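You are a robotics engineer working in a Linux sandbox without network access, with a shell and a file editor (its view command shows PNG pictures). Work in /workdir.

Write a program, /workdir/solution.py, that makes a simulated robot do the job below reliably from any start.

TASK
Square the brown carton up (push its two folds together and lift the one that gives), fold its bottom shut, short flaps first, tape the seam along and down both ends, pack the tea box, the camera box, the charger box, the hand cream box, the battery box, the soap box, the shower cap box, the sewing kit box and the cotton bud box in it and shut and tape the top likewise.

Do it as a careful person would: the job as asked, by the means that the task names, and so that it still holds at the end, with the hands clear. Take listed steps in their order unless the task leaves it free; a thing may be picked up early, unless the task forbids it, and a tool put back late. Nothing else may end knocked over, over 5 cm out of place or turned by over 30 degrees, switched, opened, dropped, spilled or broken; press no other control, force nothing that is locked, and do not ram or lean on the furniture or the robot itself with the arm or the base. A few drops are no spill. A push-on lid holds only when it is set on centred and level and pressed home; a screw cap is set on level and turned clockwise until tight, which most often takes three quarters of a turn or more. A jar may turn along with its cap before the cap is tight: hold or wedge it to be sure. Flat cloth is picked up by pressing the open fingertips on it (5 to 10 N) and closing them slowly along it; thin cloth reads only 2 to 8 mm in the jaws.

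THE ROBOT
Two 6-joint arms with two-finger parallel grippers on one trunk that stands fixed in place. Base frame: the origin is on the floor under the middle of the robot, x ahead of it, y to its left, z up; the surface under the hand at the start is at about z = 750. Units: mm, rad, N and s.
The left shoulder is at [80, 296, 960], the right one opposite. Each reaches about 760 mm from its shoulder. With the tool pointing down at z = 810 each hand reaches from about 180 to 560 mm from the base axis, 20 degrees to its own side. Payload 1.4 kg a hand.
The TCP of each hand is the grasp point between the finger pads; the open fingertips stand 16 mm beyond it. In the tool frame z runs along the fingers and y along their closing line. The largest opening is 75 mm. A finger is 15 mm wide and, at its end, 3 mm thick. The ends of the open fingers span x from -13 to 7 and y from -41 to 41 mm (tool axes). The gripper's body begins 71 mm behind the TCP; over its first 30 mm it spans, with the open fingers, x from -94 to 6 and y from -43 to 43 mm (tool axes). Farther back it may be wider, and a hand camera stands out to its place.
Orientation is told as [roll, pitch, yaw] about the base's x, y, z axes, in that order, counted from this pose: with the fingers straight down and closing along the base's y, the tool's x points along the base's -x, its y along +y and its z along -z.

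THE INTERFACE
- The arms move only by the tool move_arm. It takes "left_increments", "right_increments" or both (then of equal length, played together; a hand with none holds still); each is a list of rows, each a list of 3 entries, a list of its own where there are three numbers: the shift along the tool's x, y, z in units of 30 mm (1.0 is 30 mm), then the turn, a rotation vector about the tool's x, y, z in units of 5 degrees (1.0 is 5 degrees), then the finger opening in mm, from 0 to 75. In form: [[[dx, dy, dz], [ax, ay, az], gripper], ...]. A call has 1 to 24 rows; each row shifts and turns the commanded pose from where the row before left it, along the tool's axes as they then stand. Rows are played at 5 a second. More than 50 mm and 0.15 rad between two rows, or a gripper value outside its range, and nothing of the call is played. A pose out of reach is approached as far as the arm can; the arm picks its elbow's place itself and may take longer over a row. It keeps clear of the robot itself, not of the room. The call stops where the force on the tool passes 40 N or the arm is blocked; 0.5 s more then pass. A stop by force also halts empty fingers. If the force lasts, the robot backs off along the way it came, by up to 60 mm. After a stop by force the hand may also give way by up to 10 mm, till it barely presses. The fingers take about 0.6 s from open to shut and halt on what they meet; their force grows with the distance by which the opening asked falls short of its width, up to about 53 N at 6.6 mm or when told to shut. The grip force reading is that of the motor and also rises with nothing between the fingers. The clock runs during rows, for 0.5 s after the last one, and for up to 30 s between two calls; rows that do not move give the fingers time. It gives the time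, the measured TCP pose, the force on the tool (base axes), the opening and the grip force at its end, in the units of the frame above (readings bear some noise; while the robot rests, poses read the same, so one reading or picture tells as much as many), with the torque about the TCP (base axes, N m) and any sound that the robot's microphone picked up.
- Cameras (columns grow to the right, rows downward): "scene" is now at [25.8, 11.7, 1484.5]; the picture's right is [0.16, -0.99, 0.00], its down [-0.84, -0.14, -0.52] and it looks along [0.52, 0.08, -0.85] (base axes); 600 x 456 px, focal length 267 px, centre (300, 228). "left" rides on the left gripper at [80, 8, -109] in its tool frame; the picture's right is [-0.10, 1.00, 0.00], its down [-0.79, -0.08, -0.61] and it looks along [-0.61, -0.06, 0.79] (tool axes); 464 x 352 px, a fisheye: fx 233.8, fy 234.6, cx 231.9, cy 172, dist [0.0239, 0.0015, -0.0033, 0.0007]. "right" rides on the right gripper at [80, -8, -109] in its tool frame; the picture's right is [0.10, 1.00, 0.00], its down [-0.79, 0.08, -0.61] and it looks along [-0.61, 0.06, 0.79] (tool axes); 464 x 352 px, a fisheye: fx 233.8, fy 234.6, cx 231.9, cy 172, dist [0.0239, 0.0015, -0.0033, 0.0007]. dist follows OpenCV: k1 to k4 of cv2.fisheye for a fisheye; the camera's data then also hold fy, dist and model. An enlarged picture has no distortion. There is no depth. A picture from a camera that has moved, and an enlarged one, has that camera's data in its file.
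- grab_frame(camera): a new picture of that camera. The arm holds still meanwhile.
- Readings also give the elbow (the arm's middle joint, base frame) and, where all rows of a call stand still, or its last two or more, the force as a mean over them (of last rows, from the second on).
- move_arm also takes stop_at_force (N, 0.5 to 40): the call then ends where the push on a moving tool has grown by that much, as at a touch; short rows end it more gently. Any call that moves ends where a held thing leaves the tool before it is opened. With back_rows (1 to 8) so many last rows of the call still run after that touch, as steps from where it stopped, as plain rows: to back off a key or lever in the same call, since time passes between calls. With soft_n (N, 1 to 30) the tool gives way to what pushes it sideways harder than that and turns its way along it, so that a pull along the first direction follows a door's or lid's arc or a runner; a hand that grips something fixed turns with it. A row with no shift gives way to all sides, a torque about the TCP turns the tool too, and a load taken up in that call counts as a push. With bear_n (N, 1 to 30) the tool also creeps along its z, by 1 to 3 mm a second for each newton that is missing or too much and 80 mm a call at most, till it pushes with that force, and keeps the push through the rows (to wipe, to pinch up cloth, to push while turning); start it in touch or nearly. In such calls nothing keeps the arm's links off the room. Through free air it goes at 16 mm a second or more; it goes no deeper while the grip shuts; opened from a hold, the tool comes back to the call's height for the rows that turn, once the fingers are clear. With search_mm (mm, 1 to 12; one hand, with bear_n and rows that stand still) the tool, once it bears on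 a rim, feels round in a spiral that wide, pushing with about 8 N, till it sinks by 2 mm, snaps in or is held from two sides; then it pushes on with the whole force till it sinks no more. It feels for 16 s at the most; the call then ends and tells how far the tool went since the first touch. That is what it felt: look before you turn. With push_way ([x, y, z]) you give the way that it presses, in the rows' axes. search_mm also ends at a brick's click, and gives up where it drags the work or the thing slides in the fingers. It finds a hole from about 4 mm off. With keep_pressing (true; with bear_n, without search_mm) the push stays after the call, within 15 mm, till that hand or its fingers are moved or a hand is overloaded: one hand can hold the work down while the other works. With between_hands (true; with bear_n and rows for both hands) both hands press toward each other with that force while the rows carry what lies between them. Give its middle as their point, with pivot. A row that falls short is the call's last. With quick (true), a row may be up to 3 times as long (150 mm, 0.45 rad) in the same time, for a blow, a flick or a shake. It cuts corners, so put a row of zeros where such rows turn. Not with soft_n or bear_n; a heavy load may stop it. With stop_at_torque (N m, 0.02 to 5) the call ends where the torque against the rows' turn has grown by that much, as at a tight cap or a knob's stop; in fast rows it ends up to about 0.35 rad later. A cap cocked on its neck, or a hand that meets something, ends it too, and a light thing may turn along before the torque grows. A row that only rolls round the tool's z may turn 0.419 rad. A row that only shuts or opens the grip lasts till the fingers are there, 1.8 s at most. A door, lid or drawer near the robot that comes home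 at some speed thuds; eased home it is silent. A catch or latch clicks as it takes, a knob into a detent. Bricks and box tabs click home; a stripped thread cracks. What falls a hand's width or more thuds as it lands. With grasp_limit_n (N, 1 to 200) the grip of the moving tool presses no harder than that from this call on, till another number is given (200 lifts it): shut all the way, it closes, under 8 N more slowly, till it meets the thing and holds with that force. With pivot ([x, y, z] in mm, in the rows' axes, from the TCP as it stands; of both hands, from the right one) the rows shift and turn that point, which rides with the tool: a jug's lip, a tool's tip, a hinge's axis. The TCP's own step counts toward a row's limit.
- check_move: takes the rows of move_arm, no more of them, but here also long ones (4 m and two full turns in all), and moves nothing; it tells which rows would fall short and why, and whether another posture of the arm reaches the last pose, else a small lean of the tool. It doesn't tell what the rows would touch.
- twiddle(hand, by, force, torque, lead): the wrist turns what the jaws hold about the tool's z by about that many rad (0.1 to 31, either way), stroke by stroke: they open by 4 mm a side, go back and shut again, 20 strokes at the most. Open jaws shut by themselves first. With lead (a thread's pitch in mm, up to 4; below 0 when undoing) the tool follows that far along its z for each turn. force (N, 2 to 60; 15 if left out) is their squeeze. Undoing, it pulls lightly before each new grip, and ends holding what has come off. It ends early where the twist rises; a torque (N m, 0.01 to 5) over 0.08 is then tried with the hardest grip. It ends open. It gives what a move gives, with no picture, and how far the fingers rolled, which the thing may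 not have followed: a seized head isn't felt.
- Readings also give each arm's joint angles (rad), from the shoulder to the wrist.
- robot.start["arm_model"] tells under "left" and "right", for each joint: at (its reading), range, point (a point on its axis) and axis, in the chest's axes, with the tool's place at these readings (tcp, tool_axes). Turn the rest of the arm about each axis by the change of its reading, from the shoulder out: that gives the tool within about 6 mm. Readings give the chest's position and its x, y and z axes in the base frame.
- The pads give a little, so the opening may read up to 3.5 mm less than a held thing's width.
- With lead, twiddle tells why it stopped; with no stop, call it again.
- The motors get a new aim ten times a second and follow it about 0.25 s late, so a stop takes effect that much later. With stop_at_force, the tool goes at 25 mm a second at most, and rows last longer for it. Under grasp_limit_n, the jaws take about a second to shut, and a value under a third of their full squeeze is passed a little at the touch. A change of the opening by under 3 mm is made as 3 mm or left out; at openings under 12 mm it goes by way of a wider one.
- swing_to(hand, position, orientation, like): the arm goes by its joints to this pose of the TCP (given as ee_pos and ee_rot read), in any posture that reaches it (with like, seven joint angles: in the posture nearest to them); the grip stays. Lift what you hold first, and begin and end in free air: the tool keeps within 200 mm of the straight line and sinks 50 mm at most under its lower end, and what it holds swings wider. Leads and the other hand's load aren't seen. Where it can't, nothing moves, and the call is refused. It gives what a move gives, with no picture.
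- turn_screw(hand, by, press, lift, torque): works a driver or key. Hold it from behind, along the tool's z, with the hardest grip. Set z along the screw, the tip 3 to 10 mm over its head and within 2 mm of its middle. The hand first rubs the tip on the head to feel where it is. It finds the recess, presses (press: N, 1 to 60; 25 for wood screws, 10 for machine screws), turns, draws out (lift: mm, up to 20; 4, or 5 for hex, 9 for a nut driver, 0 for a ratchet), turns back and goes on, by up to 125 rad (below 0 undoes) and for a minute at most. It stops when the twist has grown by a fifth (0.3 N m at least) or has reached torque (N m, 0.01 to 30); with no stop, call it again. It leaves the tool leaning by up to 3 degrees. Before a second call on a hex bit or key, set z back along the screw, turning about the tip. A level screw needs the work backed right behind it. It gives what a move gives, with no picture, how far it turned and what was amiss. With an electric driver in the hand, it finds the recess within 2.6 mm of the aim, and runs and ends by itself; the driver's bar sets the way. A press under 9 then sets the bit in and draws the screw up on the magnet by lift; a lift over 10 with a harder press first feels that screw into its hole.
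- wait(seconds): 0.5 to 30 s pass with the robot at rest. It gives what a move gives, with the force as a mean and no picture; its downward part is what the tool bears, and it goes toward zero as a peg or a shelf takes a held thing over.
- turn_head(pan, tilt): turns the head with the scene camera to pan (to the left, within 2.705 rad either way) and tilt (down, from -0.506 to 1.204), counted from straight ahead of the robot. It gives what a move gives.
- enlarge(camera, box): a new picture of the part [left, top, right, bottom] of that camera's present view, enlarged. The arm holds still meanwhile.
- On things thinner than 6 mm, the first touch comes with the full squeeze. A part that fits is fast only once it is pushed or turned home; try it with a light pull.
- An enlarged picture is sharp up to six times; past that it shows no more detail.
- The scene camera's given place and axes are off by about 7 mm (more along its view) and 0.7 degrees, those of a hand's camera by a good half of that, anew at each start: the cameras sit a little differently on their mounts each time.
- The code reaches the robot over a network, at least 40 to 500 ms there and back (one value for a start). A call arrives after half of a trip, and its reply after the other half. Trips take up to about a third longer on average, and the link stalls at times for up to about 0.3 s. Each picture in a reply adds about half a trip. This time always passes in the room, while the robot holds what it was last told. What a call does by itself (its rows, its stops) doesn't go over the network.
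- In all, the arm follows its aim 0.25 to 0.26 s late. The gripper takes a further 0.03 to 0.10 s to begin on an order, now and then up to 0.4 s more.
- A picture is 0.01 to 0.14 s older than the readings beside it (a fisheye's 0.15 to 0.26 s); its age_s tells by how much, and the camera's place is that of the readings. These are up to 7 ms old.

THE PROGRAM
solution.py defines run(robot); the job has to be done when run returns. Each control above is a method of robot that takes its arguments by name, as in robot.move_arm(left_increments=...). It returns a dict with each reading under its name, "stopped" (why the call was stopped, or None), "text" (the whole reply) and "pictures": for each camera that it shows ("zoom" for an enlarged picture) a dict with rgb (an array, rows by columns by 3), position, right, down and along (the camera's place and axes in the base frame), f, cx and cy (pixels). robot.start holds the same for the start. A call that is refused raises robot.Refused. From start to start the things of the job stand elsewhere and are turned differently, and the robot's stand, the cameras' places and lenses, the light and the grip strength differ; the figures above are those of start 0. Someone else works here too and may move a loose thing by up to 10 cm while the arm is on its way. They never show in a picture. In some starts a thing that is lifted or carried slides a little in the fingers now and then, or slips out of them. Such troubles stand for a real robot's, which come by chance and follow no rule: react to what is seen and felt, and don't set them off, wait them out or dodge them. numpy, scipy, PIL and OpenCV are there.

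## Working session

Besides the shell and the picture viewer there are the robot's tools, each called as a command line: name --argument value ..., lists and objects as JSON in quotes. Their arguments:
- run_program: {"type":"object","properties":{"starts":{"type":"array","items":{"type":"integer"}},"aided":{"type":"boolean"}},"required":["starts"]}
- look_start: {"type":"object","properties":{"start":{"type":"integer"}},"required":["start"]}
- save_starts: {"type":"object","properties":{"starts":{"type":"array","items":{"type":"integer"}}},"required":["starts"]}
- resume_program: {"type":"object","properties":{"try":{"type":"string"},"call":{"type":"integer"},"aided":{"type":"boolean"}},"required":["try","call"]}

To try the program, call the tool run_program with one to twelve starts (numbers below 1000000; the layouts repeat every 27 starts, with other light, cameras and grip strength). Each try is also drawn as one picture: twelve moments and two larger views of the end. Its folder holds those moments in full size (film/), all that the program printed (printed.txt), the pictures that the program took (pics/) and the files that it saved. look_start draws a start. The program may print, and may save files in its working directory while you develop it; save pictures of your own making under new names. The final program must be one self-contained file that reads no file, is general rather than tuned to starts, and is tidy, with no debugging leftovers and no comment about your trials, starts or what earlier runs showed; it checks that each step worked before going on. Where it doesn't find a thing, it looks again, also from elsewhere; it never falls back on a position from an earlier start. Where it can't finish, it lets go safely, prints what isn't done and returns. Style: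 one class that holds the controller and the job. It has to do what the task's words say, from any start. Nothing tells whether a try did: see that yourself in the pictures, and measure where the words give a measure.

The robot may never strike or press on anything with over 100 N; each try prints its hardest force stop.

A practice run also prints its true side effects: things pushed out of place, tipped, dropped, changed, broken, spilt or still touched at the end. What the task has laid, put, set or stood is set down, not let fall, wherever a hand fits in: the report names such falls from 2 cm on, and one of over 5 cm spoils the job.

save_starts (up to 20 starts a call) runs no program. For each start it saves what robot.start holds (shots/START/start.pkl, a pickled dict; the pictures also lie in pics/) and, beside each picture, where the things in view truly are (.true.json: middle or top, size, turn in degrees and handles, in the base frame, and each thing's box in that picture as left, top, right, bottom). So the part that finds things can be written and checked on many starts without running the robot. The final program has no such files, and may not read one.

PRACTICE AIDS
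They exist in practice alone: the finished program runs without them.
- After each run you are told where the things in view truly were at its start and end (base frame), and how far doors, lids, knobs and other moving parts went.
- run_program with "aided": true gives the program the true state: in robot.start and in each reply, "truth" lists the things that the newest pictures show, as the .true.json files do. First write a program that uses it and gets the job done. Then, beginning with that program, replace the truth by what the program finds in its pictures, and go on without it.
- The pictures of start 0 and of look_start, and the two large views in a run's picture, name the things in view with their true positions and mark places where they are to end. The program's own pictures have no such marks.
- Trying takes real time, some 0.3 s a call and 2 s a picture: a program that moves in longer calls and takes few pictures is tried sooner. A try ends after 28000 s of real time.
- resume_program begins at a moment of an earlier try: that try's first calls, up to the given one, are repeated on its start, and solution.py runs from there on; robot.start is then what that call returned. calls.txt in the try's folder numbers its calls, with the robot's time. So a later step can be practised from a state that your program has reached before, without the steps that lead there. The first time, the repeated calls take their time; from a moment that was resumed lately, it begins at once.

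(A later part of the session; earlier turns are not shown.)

```bash
cd /workdir && cat src/d_job.py
```

```text
    # ---------------------------------------------------------------- the carton's frame

    def set_frame(self, origin, yaw):
        """u runs to the right along the carton, v away from the robot."""
        self.origin, self.yaw, self.u, self.v = origin, yaw, heading(yaw - 90), heading(yaw)

    def at(self, a, b, z):
        return self.origin + a * self.u + b * self.v + z * Z

    def both(self, make, *stages):
        """Paths for the two hands from make(hand, *stage)."""
        return {hand: [make(hand, *stage) for stage in stages] for hand in HANDS}

    def park(self, *hands, aside=0):
        """Takes hands up and aside, out of the head camera's view of the work."""
        self.swing(**{hand: tip_way(vec(315 - aside / 2, (340 + aside) * SIDE[hand], self.headroom),
                                    tool_axes(heading(SIDE[hand] * 10) * 0.3 - Z, -X)) for hand in hands or HANDS})

    def rise(self, *hands, height=None):
        """Takes hands straight up, above the carton or to a given height, and parks them."""
        paths = {}
        for hand in hands or HANDS:
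            p, R = self.want[hand][:2]
            paths[hand] = loose_way(hand, p + max((height or self.headroom) - (p + R @ TIP)[2], 0) * Z, R)
        self.swing(**paths)
        self.park(*hands)

    # ---------------------------------------------------------------- the tape gun

    def see_gun(self, side):
        """Finds the lying gun with the right hand's camera, from above it with the camera on its nose's side or not."""
        for attempt in range(5):
            if self.gun:
                grip, yaw = self.gun
                self.swing(right=loose_way(RIGHT, grip + 150 * Z + 45 * (side > 0) * heading(yaw),
                                           tool_axes(-Z, side * heading(yaw)), 75))
            else:
                self.park(RIGHT, aside=50 * attempt)
            grip, yaw, match = find_gun(self.look(RIGHT))
            self.report_gun(grip, yaw, match)
            expected, self.gun = self.gun, (grip, yaw) if match > 0.3 else None
            if expected and self.gun and norm(grip - expected[0]) < 30 and abs(wrap(yaw - expected[1])) < 15:
                return
        raise RuntimeError('cannot find the tape gun')

    def grasp_gun(self, side, *places):
        """Grasps the lying gun by its handle, with the hand camera on its nose's side (1) or the other (-1)."""
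        self.limit_grip(RIGHT, 200)
        for _ in range(3):
            self.see_gun(side)
            grip = self.gun[0]
            for lean in range(0, 40, 4):
                poses = [(p + 50 * Z, tool_axes(heading(yaw) * sin(lean) - Z * cos(lean), side * heading(yaw)))
                         for p, yaw in (self.gun, *places)]
                if side > 0 or min(inverse(RIGHT, *pose)[1] for pose in poses) > 0.05:
                    break
            self.move(right=way(*poses[0], 60))
            self.settle(RIGHT)
            self.move(15, right=[way(grip), way(grip=0)])
            if self.holds_gun():
                self.load[RIGHT] = (5.0, side * vec(54, -15, 0))
                return
            self.move(right=[way(grip=75), way(grip + 50 * Z)])
        raise RuntimeError('cannot grasp the tape gun')

    def holds_gun(self):
        return abs(self.opening(RIGHT) - 21.5) < 3.5

    def release_gun(self, grip, yaw):
        self.move(10, right=way(grip + 4 * Z))
        self.load[RIGHT], self.contact[RIGHT] = (0.0, ZERO), TIP
        self.move(10, right=[way(grip), way(), way(grip=60), way(grip + 50 * Z)])
        self.move(right=loose_way(RIGHT, grip + 130 * Z, self.want[RIGHT][1]))
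        self.gun = grip, yaw

    def shift_gun(self, to_grip, to_yaw):
        """Lifts the lying gun a little and lays it down elsewhere. Gives where it lay."""
        places = []
        for _ in range(3):
            self.grasp_gun(-1, (to_grip, to_yaw))
            places.append(self.gun)
            to_R = turn(Z, to_yaw - self.gun[1]) @ self.want[RIGHT][1]
            self.move(15, right=[way(self.gun[0] + 22 * Z), way(to_grip + 22 * Z, to_R)])
            self.release_gun(to_grip, to_yaw)
            self.see_gun(-1)
            if norm(self.gun[0] - to_grip) < 20 and abs(self.gun[1] - to_yaw) < 8:
                return places[0]
        raise RuntimeError('the tape gun does not stay in the hand')

    def set_gun_aside(self):
        """Lays the gun out of the carton's way, turned so that it can be taken the other way round for taping."""
        azimuth = np.degrees(np.arcsin((self.lane - 215) / 450))
        self.gun_rest = np.r_[(arm_base(RIGHT) + 450 * heading(azimuth))[:2], GUN_GRIP], azimuth + 70
        self.gun_home = self.shift_gun(*self.gun_rest)
        self.park(RIGHT)

    # ---------------------------------------------------------------- squaring

    def drag(self, spots, origin, yaw):
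        """Slides the carton to another place under two fingertips, the left and the right one's at spots."""
        paths = {}
        for hand, (a, b, z) in zip(HANDS, spots):
            track = [self.origin + share * (origin - self.origin) + z * Z
                     + turn(Z, self.yaw + share * (yaw - self.yaw)) @ vec(b, -a, 0) for share in (0, 0.33, 0.67, 1)]
            p, q = track[0], track[-1]
            R = within_reach(hand, [p + 60 * Z, q + 60 * Z], tool_axes(-Z, arm_base(hand) - p), (3, 1, 2), 0.12)
            pull = 3 * unit(q - p) - 6 * Z
            paths[hand] = [tip_way(p + 60 * Z, R, 0), tip_way(p + 10 * Z, R), tip_way(p, R, 0, -6 * Z),
                           *[tip_way(point, R, 0, pull) for point in track], tip_way(q, R, 0, -4 * Z),
                           tip_way(q, R), tip_way(q + 60 * Z, R)]
        self.swing(**{hand: path[0] for hand, path in paths.items()})
        self.move(**{hand: path[1] for hand, path in paths.items()})
        self.move(12, pressing=True, **{hand: path[2:] for hand, path in paths.items()})

    def place_flat(self):
        """Slides the flat carton to where both hands reach its folds."""
        place = vec(495, self.lane, TABLE)
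        for _ in range(4):
            self.see_flat(self.flat.centre, 30)
            if norm(self.origin - place) < 18 and abs(self.yaw) < 4:
                return
            self.drag([(-70, -20, 8), (220, -20, 8)], place, 0)
            self.flat = self.flat._replace(centre=place - 85 * Y)
            self.park()
        raise RuntimeError('the flat carton does not slide')

    def open_carton(self):
        for attempt in range(5):
            self.place_flat()
            self.square_up()
            self.park()
            self.see_carton((True, False), (*self.at(50, 0, 0)[:2], self.yaw, 50, 0, 0, 0, 0), (20, 30, 5, 30, 0, 0, 0, 0))
            if self.shear > 50:
                del self.fixtures['flat']
                return
        raise RuntimeError('the carton does not open')

    def at_fold(self, hand, a, z, force, lean):
        """The edge of the upper fingertip at a fold of the flat carton."""
        inward, grip = self.u * SIDE[hand], 0 if hand == LEFT else 10
        R = tool_axes(inward * sin(lean) - Z * cos(lean) + 0.35 * self.v, -self.v)
        edge = TIP - Y * SIDE[hand] * (3 + grip / 2)
        return way(self.at(a, -10, z + (6 + grip) * sin(lean)) - R @ edge, R, grip, force)

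    def square_up(self, left_lean=40, right_lean=37):
        """Pushes the folds together, lifts the right one and takes it well past upright."""
        u = self.u

        def left(a, z, force=ZERO, more=0):
            return self.at_fold(LEFT, a, z, force, left_lean + more)

        def right(a, z, force=ZERO, more=0):
            return self.at_fold(RIGHT, a, z, force, right_lean + more)

        def arc(angle, push):
            return right(120 + 170 * cos(angle), 170 * sin(angle) - 6, -push * (u * cos(angle) + Z * sin(angle)),
                         -angle / 10)

        self.swing(left=left(-140, 90), right=right(310, 90))
        self.move(left=left(-138, 25), right=right(308, 25))
        self.settle(*HANDS)
        self.move(8, pressing=True, left=left(-132, 0, -8 * Z), right=right(304, 0, -6 * Z))
        self.feel(RIGHT, Z)
        self.move(8, pressing=True, right=[right(304, 0, -2 * Z), right(278, 0, -5 * u - 2 * Z)])
        self.origin = self.origin - 12 * u
        self.move(10, pressing=True, left=left(-120, 0, 11 * u - 8 * Z), right=right(290, 0, -14 * u - 2 * Z))
        stages = ((14, 17), (30, 14), (55, 8), (80, 6), (98, 6))
        self.move(10, pressing=True, right=[arc(*stage) for stage in stages],
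                  left=[left(-120, 0, max(push * cos(angle) - 3, 0) * u - 8 * Z, angle / 10) for angle, push in stages])
        self.move(left=[left(-140, 70, more=10), left(-280, 170)])
        self.move(10, right=[arc(115, 7), arc(135, 7), arc(120, 3), arc(105, 3), arc(90, 3), right(210, 215, more=-9)])

    # ---------------------------------------------------------------- turning the carton

    def on_short_flap(self, hand, edge, yaw, tilt, pitch, grip=None, back=0, lift=0, shear=90):
        """A pinch on the near short flap of the carton tilted up about its far edge on the table."""
        ahead, u = heading(yaw), heading(yaw - 90)
        along, across = ahead * cos(tilt) - Z * sin(tilt), ahead * sin(tilt) + Z * cos(tilt)
        flap = u * cos(shear) + across * sin(shear)
        fingers = along * cos(pitch) - flap * sin(pitch)
        p = edge + (3 + lift) * Z - SIDE[hand] * 121 * u + 92 * flap - (self.length - (19 if pitch > 0 else 30)) * along - back * fingers
        return way(p, tool_axes(fingers, -flap), grip)

    def stand_up(self, to_centre, to_yaw):
        """Takes the lying carton by its near short flaps and stands it on its far end."""
        start, yaw, shear = self.at(0, self.length - 135, 0), self.yaw, self.shear
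        end = to_centre - 86 * heading(to_yaw)
        half, half_yaw = vec(485, (start[1] + end[1]) / 2, TABLE), min(to_yaw, to_yaw / 7)
        pinch = self.on_short_flap
        self.swing(left=pinch(LEFT, start + 120 * Z, yaw, 0, 40, 75, 45, 0, shear))
        self.move(left=[pinch(LEFT, start, yaw, 0, 20, 75, 46, 0, shear), pinch(LEFT, start, yaw, 0, 15, 75, 0, 0, shear),
                        way(grip=0)])
        self.note_('pinched')
        self.move(15, left=[pinch(LEFT, start, yaw, 10, 15, 0, 0, 0, 85), pinch(LEFT, (start + half) / 2, yaw, 30, 15),
                            pinch(LEFT, half, half_yaw, 50, 15)])
        self.note_('50')
        self.swing(right=pinch(RIGHT, half, half_yaw, 50, -35, 75, 100))
        self.move(right=[pinch(RIGHT, half, half_yaw, 50, -35), way(grip=0)])
        self.note_('right')
        self.move(left=[way(grip=24), pinch(LEFT, half, half_yaw, 50, -35), way(grip=0)])
        self.note_('regrasped')
        self.move(15, **self.both(pinch, (half, half_yaw, 53, -35, 0, 0, 16), (0.6 * half + 0.4 * end, max(half_yaw, to_yaw / 3) if to_yaw > 0 else to_yaw, 66, -35, 0, 0, 22),
                                  (end + 15 * Y, min(to_yaw, to_yaw / 2), 84, -35, 0, 0, 24), (end, to_yaw, 93, -35, 0, 0, 22),
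                                  (end, to_yaw, 90, -35, 0, 0, -2)))
        self.relax()
        self.set_frame(to_centre + (self.length - 87.5) * Z, to_yaw)

    def carry(self, centre, yaw):
        """Lifts the standing carton by its pinched short flaps and sets it down at another place."""
        Q, to = turn(Z, yaw - self.yaw), np.r_[centre[:2], self.origin[2]]
        paths = {}
        for hand, (p, R, _, _) in self.want.items():
            q = to + Q @ (p - self.origin)
            paths[hand] = [way(p + 12 * Z), way(q + 12 * Z, Q @ R), way(q)]
        self.move(12, **paths)
        self.set_frame(to, yaw)

    def adjust(self, centre, yaw, folds):
        """Carries the pinched carton until it is seen to stand where it should."""
        for _ in range(3):
            self.see_standing(folds, 5, 20)
            if norm((self.origin - centre)[:2]) < 14 and abs(self.yaw - yaw) < 2.5:
                return
            self.carry(centre, yaw)

    def bent(self, hand, end, *folds):
        """The path that folds the upright short flap at one end, pinched by a hand, inward by these angles."""
        p, R = self.want[hand][:2]
        hinge = np.r_[p[:2], self.origin[2]]
        turns = [turn(heading(self.yaw - 90 + self.shear), fold * SIDE[end]) for fold in folds]
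        return [way(hinge + Q @ (p - hinge), Q @ R) for Q in turns]

    def splay(self, to_centre, to_yaw):
        """Bends the short flaps, both still pinched, outward and draws the carton to the packing place."""
        self.move(15, **{hand: self.bent(hand, hand, -25, -50, -78, -42) for hand in HANDS})
        self.note_('splayed')
        self.move(left=[way(grip=30), self.withdrawn(LEFT, 70)])
        p, R = self.want[RIGHT][:2]
        Q = turn(Z, to_yaw - self.yaw)
        self.move(15, right=way(np.r_[to_centre[:2], self.origin[2]] + Q @ (p - self.origin), Q @ R))
        self.move(right=way(grip=30))
        self.move(right=self.withdrawn(RIGHT, 70))

    # ---------------------------------------------------------------- folding

    def crease(self, end):
        self.move(15, right=self.bent(RIGHT, end, 15, 30, 52, 25))
        self.move(right=[way(grip=40), self.withdrawn(RIGHT, 75)])
        self.rise(RIGHT)

    def crease_short_flaps(self):
        """Bends both short flaps inward, so that they stay leaning. Both hands pinch them at first."""
        self.headroom = 1065
        self.move(left=[way(grip=40), self.withdrawn(LEFT, 70)])
        self.rise(LEFT)
        self.crease(RIGHT)
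        self.see_standing((0, 22, 0, 0), (4, 10, 3, 3))
        along = heading(self.yaw - 90 + self.shear)
        R = tool_axes(along * sin(35) - Z * cos(35), -along)
        p = self.at(-121, 6, 66)
        self.swing(right=[loose_way(RIGHT, p + height * Z - 30 * along, R, 60) for height in (95, 60)])
        self.settle(RIGHT)
        self.move(right=[way(p, R), way(grip=0)])
        self.crease(LEFT)
        self.see_standing((22, 22, 0, 0), (10, 10, 3, 3))

    def fingertip(self, hand, a, b, z, lean, grip=None, force=ZERO):
        """A fingertip over the carton, the hand leaning out over its own end."""
        inward = self.u * SIDE[hand]
        if hand == LEFT:
            return tip_way(self.at(a, b, z), tool_axes(inward * sin(lean) - Z * cos(lean), -Z), grip, force)
        R = tool_axes(inward * sin(lean) - Z * cos(lean) + 0.45 * self.v, 0.7 * self.u - self.v)
        return tip_way(self.at(a, b, z), within_reach(hand, self.at(a, b, z), R), grip, force)

    def bar(self, a, z, lean=36):
        """The right hand with the slope of its fingers about level, to press the short flaps down."""
        R = tool_axes(-self.u * sin(lean) - Z * cos(lean), -self.u)
        R = within_reach(RIGHT, self.at(a, -10, z), R, (1, 3, 1.2), 0.04)
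        return tip_way(self.at(a, -16 - R @ vec(-70, 0, -80) @ self.v, z), R, 0)

    def fold_short_flaps(self):
        self.swing(right=self.bar(10, 150, 45))
        self.move(right=self.bar(10, 100, 45))
        self.move(15, right=[self.bar(*stage) for stage in ((-10, 50, 42), (-35, 0), (-38, -35))])
        self.note_('right')
        self.move(right=[self.bar(-35, 40), self.bar(-35, 125), self.bar(-120, 125)])
        self.move(15, right=[self.bar(*stage) for stage in ((-115, 85, 34), (-90, 55, 30), (-56, 25, 30), (-54, 3))])
        self.note_('left')
        self.settle(RIGHT)
        self.note_('left')

    def on_long_flap(self, side, fold, grip=None, back=0, up=0):
        """The left hand at the left end of the back (side 1) or front (-1) long flap."""
        flap, pitch = Z * cos(fold) - side * self.v * sin(fold), 6 + back / 7
        fingers = self.u * cos(pitch) - flap * sin(pitch)
        p = self.at(-102 + 84 * side * cos(self.shear) - back, 84 * side, 4 + up) + 60 * flap
        return way(p, tool_axes(fingers, -flap), grip)

    def swivel(self):
        """Draws the carton's left end in by its pinched flap, until the arms can pass each other in taping."""
        angle = np.clip((14.5 + self.origin @ vec(0.06, 0.082, 0) - self.yaw) / 1.24, 0, 24)
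        pivot, Q = self.at(160, 0, 0), turn(Z, angle)
        forces = {LEFT: -2 * self.v, RIGHT: -5 * Z}
        self.move(8, **{hand: [way(force=forces[hand]), way(pivot + Q @ (p - pivot), Q @ R, force=forces[hand]), way(force=force)]
                        for hand, (p, R, _, force) in self.want.items()})
        self.set_frame(pivot + Q @ (self.origin - pivot), self.yaw + angle)

    def fold_long_flaps(self):
        pinch, tip = self.on_long_flap, self.fingertip
        self.see_standing((85, 85, 0, 0), (6, 6, 3, 3))
        self.swing(left=pinch(1, 0, 60, 70, 25))
        self.settle(LEFT)
        self.move(left=[pinch(1, 0), way(grip=0)])
        self.move(12, left=[pinch(1, fold) for fold in (15, 30, 40)])
        self.note_('back 43')
        self.swing(30, right=[self.bar(-45, 70), self.bar(0, 130)])
        self.move(12, left=[pinch(1, 60), pinch(1, 74)])
        self.note_('back 76')
        self.swing(right=tip(RIGHT, 85, 20, 120, 25, 0))
        self.move(15, right=[tip(RIGHT, 70, 20, 60, 25), tip(RIGHT, 70, 20, 26, 25)])
        self.move(15, left=pinch(1, 80), right=tip(RIGHT, 70, 20, 16, 25, 0, -3.5 * Z))
        self.note_('R on')
        self.move(left=[pinch(1, 80, 34, up=12), pinch(1, 80, back=55, up=12)])
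        self.note_('released')
        self.move(12, right=tip(RIGHT, 70, 20, 7, 25, 0, -8 * Z))
        self.note_('back flat')
        self.move(left=pinch(-1, 0, 60, 55, 20))
        self.see_standing((90, 90, 0, 90), (1, 1, 3, 3))
        self.move(left=[pinch(-1, 0, 60, 45), pinch(-1, 0), way(grip=0)])
        self.move(12, left=[pinch(-1, fold) for fold in (15, 30, 45, 60, 76)])
        self.note_('front')
        self.swivel()
        self.note_('swivelled')
        self.move(left=[way(grip=14), pinch(-1, 50, 50), pinch(-1, 50, back=55, up=8)])
        self.swing(left=self.straddle(-25, 120, a=-130))
        self.see_standing((90, 90, 40, 90), (1, 1, 6, 3))
        self.move(left=self.straddle(-30, 75))
        self.move(12, left=[self.straddle(-57 + 60 * sin(fold), 4 + 60 * cos(fold), (self.v * cos(fold) - Z * sin(fold)) * push)
                            for fold, push in ((15, 0), (35, 0), (55, 1), (72, 2))] + [self.straddle(0, 7, -12 * Z)])
        self.move(right=[way(), self.shifted(RIGHT, 45 * Z), tip(RIGHT, 160, -40, 130, 25)])
        self.park(RIGHT)
        self.see_standing((90, 90, 90, 90), (1, 1, 5, 5))

    def straddle(self, b, z, force=ZERO, a=-75):
        """The left hand's open fingertips, one for each long flap."""
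        R = tool_axes(self.u * sin(35) - Z * cos(35), -self.u)
        return tip_way(self.at(a, b, z), within_reach(LEFT, self.at(a, b, z), R, (2, 1, 2), 0.04), 52, force)

    # ---------------------------------------------------------------- taping

    def take_gun(self):
        """Picks the lying gun up with the hand camera toward its nose."""
        self.grasp_gun(1)
        self.contact[RIGHT] = ROLLER
        grip, R = self.want[RIGHT][:2]
        self.move(15, right=[way(grip + 50 * Z), loose_way(RIGHT, grip + 200 * Z, R)])

    def roller(self, a, z, lean, push=(0, 0), skew=0):
        """The gun nose down with its roller over the seam; push is along u and z."""
        u = heading(self.yaw - 90 + skew)
        R = tool_axes(np.cross(Z, u), u * sin(lean) - Z * cos(lean))
        return way(self.at(a, self.aside, z) - R @ ROLLER, R, 0, push[0] * self.u + push[1] * Z)

    def anchor(self, z, force=ZERO, back=0):
        """The left fingertips on the far left corner of the shut carton, out of the gun's way."""
        R = tool_axes(heading(-90) * sin(60) - Z * cos(60), -Z) @ turn(Z, -50)
        return tip_way(self.at(-78, 64, z) - back * R[:, 2], R, 0, force)

    def tape(self):
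        roller, self.aside = self.roller, -6
        self.swing(right=roller(240, 60, 12))
        self.move(right=roller(165, 20, 12))
        self.settle(RIGHT)
        self.troller()
        self.move(15, right=[roller(160, -62, 12)])
        self.move(8, right=[roller(134, -62, 12), roller(134, -62, 12, (-4.5, 0))])
        self.feel(RIGHT, self.u, 25)
        for z in range(-55, -5, 7):
            self.move(8, right=roller(134, z, 12, (-4.5, 0.5)))
        self.move(8, right=[roller(134, 14, 12), roller(130, 32, 12), roller(112, 30, 12), roller(112, 19, 12), roller(112, 19, 12, (0, -7))])
        self.feel(RIGHT, Z, 25)
        for a in (105, 98, 91, 84, 77, 70, 40):
            self.move(8, right=roller(a, 19, 12, (-0.5, -7)))
        self.note_('top')
        self.move(left=[self.straddle(0, 7), self.straddle(0, 50), self.straddle(30, 70, a=-200)])
        self.swing(left=self.anchor(50, back=40))
        self.move(left=self.anchor(25))
        self.move(12, left=[self.anchor(7), self.anchor(7, -17 * Z)])
        self.move(8, right=[roller(-50, 19, 28, (-0.5, -7), 5), roller(-110, 19, 45, (-0.5, -7), 10)])
        self.note_('far edge')
        self.troller()
        self.move(8, right=[roller(-118, 19, 45, skew=10), roller(-146, 18, 45, skew=10), roller(-146, -8, 45, skew=10),
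                            roller(-136, -8, 45, skew=10), roller(-136, -8, 45, (4.5, 0), 10)])
        self.feel(RIGHT, self.u, 25)
        for z in range(-15, -65, -7):
            self.move(8, right=roller(-136, z, 45, (4.5, -0.5), 10))
        self.note_('down')
        self.troller()
        self.move(8, right=[roller(-136, -62, 45, skew=10), roller(-157, -56, 45, skew=10)])
        self.move(left=[self.anchor(7), self.anchor(40, back=30)])
        self.park(LEFT)
        self.move(right=roller(-165, 70, 40, skew=10))

    def put_gun(self):
        grip, yaw = self.gun_rest
        R = tool_axes(-Z, heading(yaw))
        self.swing(right=[self.roller(240, 80, 12), loose_way(RIGHT, grip + 200 * Z, R)])
        self.move(right=way(grip + 50 * Z, R))
        self.release_gun(grip, yaw)

    def hook(self, hand, centre, yaw, pitch, gap=0, squeeze=0):
        """The pad of the outer one of the open fingers on an end wall, the inner finger beside a long wall."""
        inward, slant = heading(yaw - 90) * SIDE[hand], heading(yaw) * cos(pitch) - Z * sin(pitch)
        R = tool_axes(inward * sin(36) + slant * cos(36), np.cross(slant, heading(yaw - 90)))
        return way(centre - (124 + gap) * inward - R @ self.contact[hand], R, 75, squeeze * inward)

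    def lay_down(self, to_centre, to_yaw):
        """Takes the carton between both hands and lays it on its back, its open end toward the robot."""
        start, yaw = self.at(0, -57, -62), self.yaw
        end = to_centre - 15 * heading(to_yaw) + 145 * Z
        top = (start + end) / 2 + 92 * Z
        self.contact = {hand: TIP + 37.5 * SIDE[hand] * Y for hand in HANDS}
        self.swing(**{hand: loose_way(hand, *self.hook(hand, start + 110 * Z, yaw, 45, 60)[:3]) for hand in HANDS})
        self.move(**self.both(self.hook, (start + 30 * Z, yaw, 35, 70), (start, yaw, 27, 25)))
        self.note_('near')
        self.move(8, **self.both(self.hook, (start, yaw, 27), (start, yaw, 27, 0, 6)))
        self.note_('squeezed')
        for stage in ((start + 70 * Z, yaw, 35, 0, 6), (top, to_yaw, 62, 0, 6), (top, to_yaw, 92, 0, 6),
                      (end + 25 * Z - 20 * X, to_yaw, 94, 0, 6), (end - 5 * Z, to_yaw, 92, 0, 6)):
            self.move(10, **self.both(self.hook, stage))
            self.note_('turning')
        self.move(10, **self.both(self.hook, (end, to_yaw, 92), (end + 10 * Z, to_yaw, 85, 25), (end + 80 * Z, to_yaw, 70, 40)))
        self.contact = {hand: TIP for hand in HANDS}
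```

```bash
cd /workdir && cat src/a_head.py src/b_motion.py
```

```text
"""Square up a flat carton, tape its bottom, pack nine boxes in it and tape its top."""
import re
from collections import Counter, namedtuple
from itertools import product

import cv2
import numpy as np
from scipy.optimize import least_squares
from scipy.spatial.transform import Rotation

LEFT, RIGHT = HANDS = ('left', 'right')
SIDE = {LEFT: 1, RIGHT: -1}
X, Y, Z = np.eye(3)
ZERO = np.zeros(3)

# The arms: link lengths, joint ranges, joint stiffness (N mm per rad), frictional lag and play (rad).
UPPER, FORE, CRANK = 264.0, np.hypot(245, 60), np.arctan2(60, 245)
LOW = np.array([-2.58, -1.536, 0.035, -1.536, 0.035, -2.059])
HIGH = np.array([3.02, 2.059, 3.054, 1.536, 3.107, 2.059])
STIFFNESS = np.array([80, 80, 80, 10, 10, 10]) * 1000.0
LAG = np.radians([0.25, 0.66, 0.6, 0.55, 0.45, 0.43])
PLAY = np.radians([0.21, 0.09, 0.02, 0.09, 0.22, 0.11])
TIP = np.array([0, 0, 17.0])
ROLLER = np.array([187.0, 33, 0])
FINGERTIPS = np.array([[4.2, -39.6, 17], [4.2, 39.6, 17]])
TABLE = 750.0
GUN_GRIP = 780.0
LIFT = 58.0
RANGE = 0.987  # A box's edges are found a little inside it, and so it seems too far.

# The boxes in packing order: length, width and height as they lie.
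BOXES = {'tea': (66, 62, 46), 'camera': (66, 50, 45), 'charger': (64, 48, 34), 'hand cream': (68, 36, 36),
         'battery': (60, 45, 28), 'soap': (62, 44, 24), 'shower cap': (56, 42, 24), 'sewing kit': (60, 40, 20),
         'cotton bud': (68, 40, 22)}

# Tints against the table's: the logarithms of red over green, blue over green, and green.
TINTS = {'tea': (0.07, -1.1, 0.25), 'camera': (-0.03, 0.08, -0.95), 'charger': (-0.02, 0.07, 0.41),
         'hand cream': (0.25, 0.06, 0.07), 'battery': (-0.44, 0.59, -0.44), 'soap': (0.03, -0.07, 0.33),
         'shower cap': (-0.33, -0.14, 0.02), 'sewing kit': (0.82, -0.11, -0.77), 'cotton bud': (0.13, 0.36, -0.26)}

Block = namedtuple('Block', 'centre yaw half')
View = namedtuple('View', 'position axes focal middle dist soft sharp clear')
Grasp = namedtuple('Grasp', 'cost hand name p R opening width nearest')


def vec(*parts):
    return np.array(parts, float)


def unit(v):
    return v / np.linalg.norm(v, axis=-1, keepdims=True)


def norm(v):
    return np.linalg.norm(v, axis=-1)


def sin(degrees):
    return np.sin(np.radians(degrees))


def cos(degrees):
    return np.cos(np.radians(degrees))


def heading(degrees):
    return np.stack([cos(degrees), sin(degrees), 0.0 * degrees], -1)


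def bearing(v):
    return np.degrees(np.arctan2(v[1], v[0]))


def wrap(degrees, period=360):
    return (degrees + period / 2) % period - period / 2


def turn(axis, degrees):
    cross = np.cross(np.eye(3), axis)
    return np.eye(3) + np.multiply.outer(sin(degrees), cross) + np.multiply.outer(1 - cos(degrees), cross @ cross)


def rotvec(R):
    return Rotation.from_matrix(R).as_rotvec()


def spin(degrees):
    return Rotation.from_rotvec(degrees, degrees=True).as_matrix()


def tool_axes(fingers, camera):
    """Tool axes from the way the fingers point and the side that the hand camera is on."""
    z = unit(fingers)
    x = unit(camera - z * (z * camera).sum(-1, keepdims=True))
    return np.stack([x, np.cross(z, x), z], -1)


def arm_base(hand):
    return vec(60.2, 300 * SIDE[hand], 960.1)


def forward(hand, q):
    """Joint angles to TCP and tool axes."""
    q = np.moveaxis(np.asarray(q, float), -1, 0)
    side = SIDE[hand]
    swing, fore, pitch = -side * q[0], q[1] + q[2] - CRANK, q[1] + q[2] + q[3] - np.pi / 2
    out = 20 + UPPER * np.sin(q[1]) + FORE * np.sin(fore) + 74 * np.cos(pitch)
    up = UPPER * np.cos(q[1]) + FORE * np.cos(fore) - 74 * np.sin(pitch)
    wrist = turn(Z, np.degrees(swing)) @ turn(Y, np.degrees(pitch)) @ turn(Z, side * (np.degrees(q[4]) - 90))
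    R = wrist @ np.c_[-Z, Y, X] @ turn(Z, -side * np.degrees(q[5]))
    centre = arm_base(hand) + np.stack([out * np.cos(swing), out * np.sin(swing), up], -1)
    return centre + R @ vec(44, 0, 166.3), R


def inverse(hand, p, R):
    """TCP and tool axes to joint angles, with the margin to the nearest limit (below 0: out of reach)."""
    side = SIDE[hand]
    w = p - R @ vec(44, 0, 166.3) - arm_base(hand)
    swing = np.arctan2(w[..., 1], w[..., 0])
    c, s = np.cos(swing), np.sin(swing)
    (xr, xt, xz), (zr, zt, zz) = [(a[..., 0] * c + a[..., 1] * s, a[..., 1] * c - a[..., 0] * s, a[..., 2])
                                  for a in (R[..., 0], R[..., 2])]
    yaw, pitch = np.arcsin(np.clip(zt, -1, 1)), np.arctan2(-zz, zr)
    roll = np.arctan2(xt * np.cos(yaw) - (xr * np.cos(pitch) - xz * np.sin(pitch)) * np.sin(yaw),
                      -xr * np.sin(pitch) - xz * np.cos(pitch))
    out = np.hypot(w[..., 0], w[..., 1]) - 20 - 74 * np.cos(pitch)
    up = w[..., 2] + 74 * np.sin(pitch)
    span = np.hypot(out, up)
    bend = np.arccos(np.clip((span ** 2 - UPPER ** 2 - FORE ** 2) / (2 * UPPER * FORE), -1, 1))
    shoulder = np.arctan2(out, up) - np.arctan2(FORE * np.sin(bend), UPPER + FORE * np.cos(bend))
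    wrist = (pitch - shoulder - bend - CRANK + 1.5 * np.pi) % (2 * np.pi) - np.pi
    q = np.stack([-side * swing, shoulder, bend + CRANK, wrist, np.pi / 2 + side * yaw, -side * roll], -1)
    return q, np.minimum(np.minimum(q - LOW, HIGH - q).min(-1), (UPPER + FORE - span) / 100)


def give(hand, q, force, point):
    """How far the soft joints must be sent beyond q for the tool to exert a force at a point of it."""
    p, R = forward(hand, q[:, None] + np.r_[np.zeros((1, 6)), np.eye(6)] * 1e-4)
    at = p + R @ point
    return ((at[:, 1:] - at[:, :1]) * force[..., None, :]).sum(-1) / 1e-4 / STIFFNESS


_STEPS = np.arange(-72, 73, 6.0)
LEANS = np.stack(np.meshgrid(_STEPS, _STEPS, _STEPS), -1).reshape(-1, 3)
LEANS = LEANS[norm(LEANS) < 75]
LEAN_AXES = spin(LEANS)


def within_reach(hand, points, R, cost=(1, 1, 1), margin=0.06):
    """R, turned as little as lets the fingertips reach all the points (cost weighs the tool's axes)."""
    points = np.reshape(points, (-1, 1, 3))
    if inverse(hand, points[:, 0] - R @ TIP, np.broadcast_to(R, (len(points), 3, 3)))[1].min() >= margin:
        return R
    options = R @ LEAN_AXES
    room = inverse(hand, points - options @ TIP, options[None])[1].min(0)
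    return options[np.argmin(norm(LEANS * cost) + 2000 * np.maximum(margin - room, 0))]


def grid(*axes):
    """Every combination of the values, one row each."""
    return np.stack(np.meshgrid(*axes, indexing='ij'), -1).reshape(-1, len(axes)).astype(float)


def hand_parts(opening):
    """Points on the outside of a hand in its tool frame: the two fingers, the body with the wrist, the camera."""
    depth, share = grid((0, 12, 24, 38, 52, 68), (0, 0.5, 1)).T
    finger = np.c_[6 - (11 + 1.35 * depth) * share, opening / 2 + 3 + depth * (0.33 - 0.18 * share), 17 - depth]
    body = np.r_[grid((-97, -45, 6), (-43, 0, 43), (-60,)), grid((-125, 45), (-45, 45), (-150, -215))]
    return finger, finger * (1, -1, 1), body, grid((72, 104), (-22, 22), (-134, -102))


def gap(block, points):
    """How far points are from an upright cuboid (below 0: inside it)."""
    beyond = np.abs((points - block.centre) @ turn(Z, block.yaw)) - block.half
    return norm(np.maximum(beyond, 0)) + np.minimum(beyond.max(-1), 0)


def way(p=None, R=None, grip=None, force=ZERO):
    """A waypoint of the TCP; None keeps what was. force is what the tool is to exert there."""
    return p, R, grip, force


def tip_way(p, R, grip=None, force=ZERO):
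    return p - R @ TIP, R, grip, force


def loose_way(hand, p, R, grip=None):
    """A waypoint in free air: the tool may lean about its fingertips to get there."""
    return tip_way(p + R @ TIP, within_reach(hand, p + R @ TIP, R), grip)
class Packer:
    """The controller and the job. A step that cannot be done raises RuntimeError."""

    def __init__(self, robot):
        self.robot = robot
        self.reading = robot.start
        self.sounds, self.boxes, self.fixtures, self.tried = [], {}, {}, Counter()
        self.gun, self.upright, self.headroom = None, False, 1025
        self.offset = {hand: np.zeros(6) for hand in HANDS}
        self.mount = {camera: np.zeros(6) for camera in (*HANDS, 'scene')}
        self.trim = {hand: np.zeros(6) for hand in HANDS}
        self.felt = {hand: np.zeros(6) for hand in HANDS}
        self.drift = {hand: np.zeros(6) for hand in HANDS}
        self.contact = {hand: TIP for hand in HANDS}
        self.load = {hand: (0.0, ZERO) for hand in HANDS}
        self.sent = {hand: self.read_pose(hand) for hand in HANDS}
        self.want = {hand: way(*self.pose(hand), min(75.0, self.opening(hand))) for hand in HANDS}

    # ---------------------------------------------------------------- readings

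    def call(self, control, **arguments):
        reply = getattr(self.robot, control)(**arguments)
        if 'left_ee_pos' in reply:
            self.reading = reply
        self.sounds += [line for line in reply['text'].split('\n') if line.startswith('heard')]
        return reply

    def read_pose(self, hand):
        R = Rotation.from_euler('xyz', self.reading[hand + '_ee_rot']).as_matrix() @ np.diag([-1.0, 1, -1])
        return vec(*self.reading[hand + '_ee_pos']), R

    def joints(self, hand):
        return inverse(hand, *self.read_pose(hand))[0] + self.offset[hand] + self.felt[hand] - PLAY * self.drift[hand]

    def pose(self, hand):
        return forward(hand, self.joints(hand))

    def opening(self, hand):
        return self.reading[hand + '_opening']

    # ---------------------------------------------------------------- motion

    def filled(self, hand, path):
        ways = [self.want[hand]]
        for step in path if isinstance(path, list) else [path]:
            ways.append(tuple(old if new is None else new for old, new in zip(ways[-1], step)))
        return ways

    def move(self, step=30, by_joints=False, fragile=False, pressing=False, **paths):
        """Takes the hands through their waypoints together."""
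        ways = {hand: self.filled(hand, path) for hand, path in paths.items()}
        rows = {hand: [] for hand in ways}
        for i in range(1, max(map(len, ways.values()))):
            legs = {hand: (w[min(i - 1, len(w) - 1)], w[min(i, len(w) - 1)]) for hand, w in ways.items()}
            count = 1
            for hand, (a, b) in legs.items():
                p, R = forward(hand, self.leg(hand, a, b, 16, by_joints))
                angle = norm(rotvec(R[1:] @ R[:-1].transpose(0, 2, 1))).max()
                count = max(count, 16 * norm(np.diff(p, axis=0)).max() / step, 16 * angle / min(0.13, step / 130),
                            norm(b[3] - a[3]) / 4, 4 * (abs(b[2] - a[2]) > 2))
            count = int(np.ceil(count - 0.01))
            for hand, (a, b) in legs.items():
                q = self.leg(hand, a, b, count, by_joints)
                rows[hand] += [(q[k], b[2], a[3] + (b[3] - a[3]) * k / count) for k in range(1, count + 1)]
        self.play(rows, fragile, pressing)

    def swing(self, step=42, **paths):
        """A longer move through free air, after which what was learnt at the last place no longer holds."""
        for hand in paths:
            self.trim[hand], self.felt[hand] = np.zeros((2, 6))
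        self.move(step, by_joints=True, **paths)

    @staticmethod
    def leg(hand, a, b, count, by_joints):
        share = np.linspace(0, 1, count + 1)[:, None]
        if by_joints:
            q, margin = inverse(hand, np.array([a[0], b[0]]), np.array([a[1], b[1]]))
            q = q[0] + share * (q[1] - q[0])
        else:
            R = a[1] @ Rotation.from_rotvec(share * rotvec(a[1].T @ b[1])).as_matrix()
            q, margin = inverse(hand, a[0] + share * (b[0] - a[0]), R)
        if margin[1:].min() < min(margin[0], 0) - 0.06:
            raise RuntimeError(f'the {hand} hand cannot reach {np.round(b[0])}')
        return np.clip(q, LOW, HIGH)

    def aims(self, hand, rows):
        """The poses to command for rows of (joints, grip, force), allowing for softness and friction."""
        q = np.array([row[0] for row in rows])
        weight, centre = self.load[hand]
        extra = give(hand, q, np.array([row[2] for row in rows]), self.contact[hand])
        extra += give(hand, q, weight * Z, centre) + self.trim[hand] - self.offset[hand] - self.felt[hand]
        last = inverse(hand, *self.want[hand][:2])[0]
        for i, now in enumerate(q):
            self.drift[hand] = np.clip(self.drift[hand] + (now - last) / 0.003, -1, 1)
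            extra[i] += (LAG + PLAY) * self.drift[hand]
            last = now
        return list(zip(*forward(hand, np.clip(q + extra, LOW + 0.003, HIGH - 0.003))))

    def play(self, rows, fragile, pressing):
        """Sends rows to the arms. A lost grip ends it only if fragile, a jolt only if not pressing."""
        total = len(next(iter(rows.values())))
        done = stops = 0
        while done < total:
            part = {hand: rows[hand][done:done + 20] for hand in rows}
            aims = {hand: self.aims(hand, part[hand]) for hand in part}
            steps, source = self.increments(aims, part)
            for first in range(0, len(source), 24):
                reply = self.call('move_arm', **{hand + '_increments': steps[hand][first:first + 24] for hand in part})
                short = re.findall(r'(left|right) hand out of reach.*?row (\d+).*?short by ([\d.]+) mm', reply['text'])
                halt = re.search(r'row (\d+)', reply['stopped'] or '')
                row = int(halt[1]) if halt else int(short[0][1]) if short else 24
                last = source[min(first + row, len(source)) - 1]
                if short or reply['stopped']:
                    break
            for hand in part:
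                q, grip, force = part[hand][last]
                self.want[hand] = (*forward(hand, q), grip, force)
                self.sent[hand] = aims[hand][last]
            done += last + 1
            if reply['stopped']:
                stops += 1
                self.sent = {hand: self.read_pose(hand) for hand in HANDS}
                harmless = not fragile if 'left the tool' in reply['stopped'] else pressing and 'force' in reply['stopped']
                if stops > 3 or not harmless:
                    self.halt(reply['stopped'].split(';')[0])
                for hand in HANDS:
                    rows.setdefault(hand, [(inverse(hand, *self.want[hand][:2])[0], *self.want[hand][2:])] * total)
                done -= 1
            elif short:
                for hand, _, _ in short:
                    extra = inverse(hand, *self.sent[hand])[0] - part[hand][last][0]
                    self.sent[hand] = forward(hand, self.joints(hand) + extra)
                if max(float(gap) for _, _, gap in short) > 25:
                    self.halt('a hand could not get there')

    def halt(self, reason):
        for hand in HANDS:
            self.want[hand] = way(*self.pose(hand), self.want[hand][2])
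        raise RuntimeError(reason)

    def increments(self, aims, rows):
        """Commanded poses as rows of move_arm, split where too long, and the pose that each row leads to."""
        steps, source, last = {hand: [] for hand in aims}, [], dict(self.sent)
        for i in range(len(next(iter(aims.values())))):
            gaps = {hand: (aims[hand][i][0] - last[hand][0], rotvec(last[hand][1].T @ aims[hand][i][1]))
                    for hand in aims}
            count = int(max(max(norm(shift) / 49, norm(twist) / 0.148) for shift, twist in gaps.values())) + 1
            source += [i] * count
            for hand, (shift, twist) in gaps.items():
                for k in range(count):
                    R = last[hand][1] @ Rotation.from_rotvec(twist * k / count).as_matrix()
                    steps[hand].append([(R.T @ shift / count / 30).tolist(),
                                        (np.degrees(twist) / count / 5).tolist(), float(rows[hand][i][1])])
                last[hand] = aims[hand][i]
        return steps, source

    def miss(self, hand):
        """From where the hand's working point is to where it is wanted."""
        (p, R), (q, Q) = self.pose(hand), self.want[hand][:2]
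        return q - p + (Q - R) @ self.contact[hand]

    def settle(self, *hands, tolerance=2.5):
        """Trims the commands of hands in free air until they read where they are wanted."""
        for _ in range(3):
            off = [hand for hand in hands if norm(self.miss(hand)) > tolerance]
            if not off:
                return
            for hand in off:
                miss = inverse(hand, *self.want[hand][:2])[0] - self.joints(hand)
                sent = inverse(hand, *self.sent[hand])[0]
                self.trim[hand] = np.clip(self.trim[hand] + np.clip(0.9 * miss, LOW - sent, HIGH - sent), -0.1, 0.1)
            self.move(**dict.fromkeys(off, way()))

    def feel(self, hand, normal, limit=15):
        """Corrects a hand's readings by the face that it presses on, which is where the hand is wanted."""
        p, R = self.pose(hand)
        shift = normal * np.clip(self.miss(hand) @ normal, -limit, limit)
        self.felt[hand] = self.felt[hand] + inverse(hand, p + shift, R)[0] - inverse(hand, p, R)[0]

    def shifted(self, hand, shift, grip=None):
        return way(self.want[hand][0] + shift, None, grip)

    def withdrawn(self, hand, distance):
        p, R = self.want[hand][:2]
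        return loose_way(hand, p - distance * R[:, 2], R)

    def relax(self):
        """Takes the strain out of both arms: they are to stay where they are."""
        self.move(**{hand: way(*self.pose(hand)) for hand in HANDS})
```

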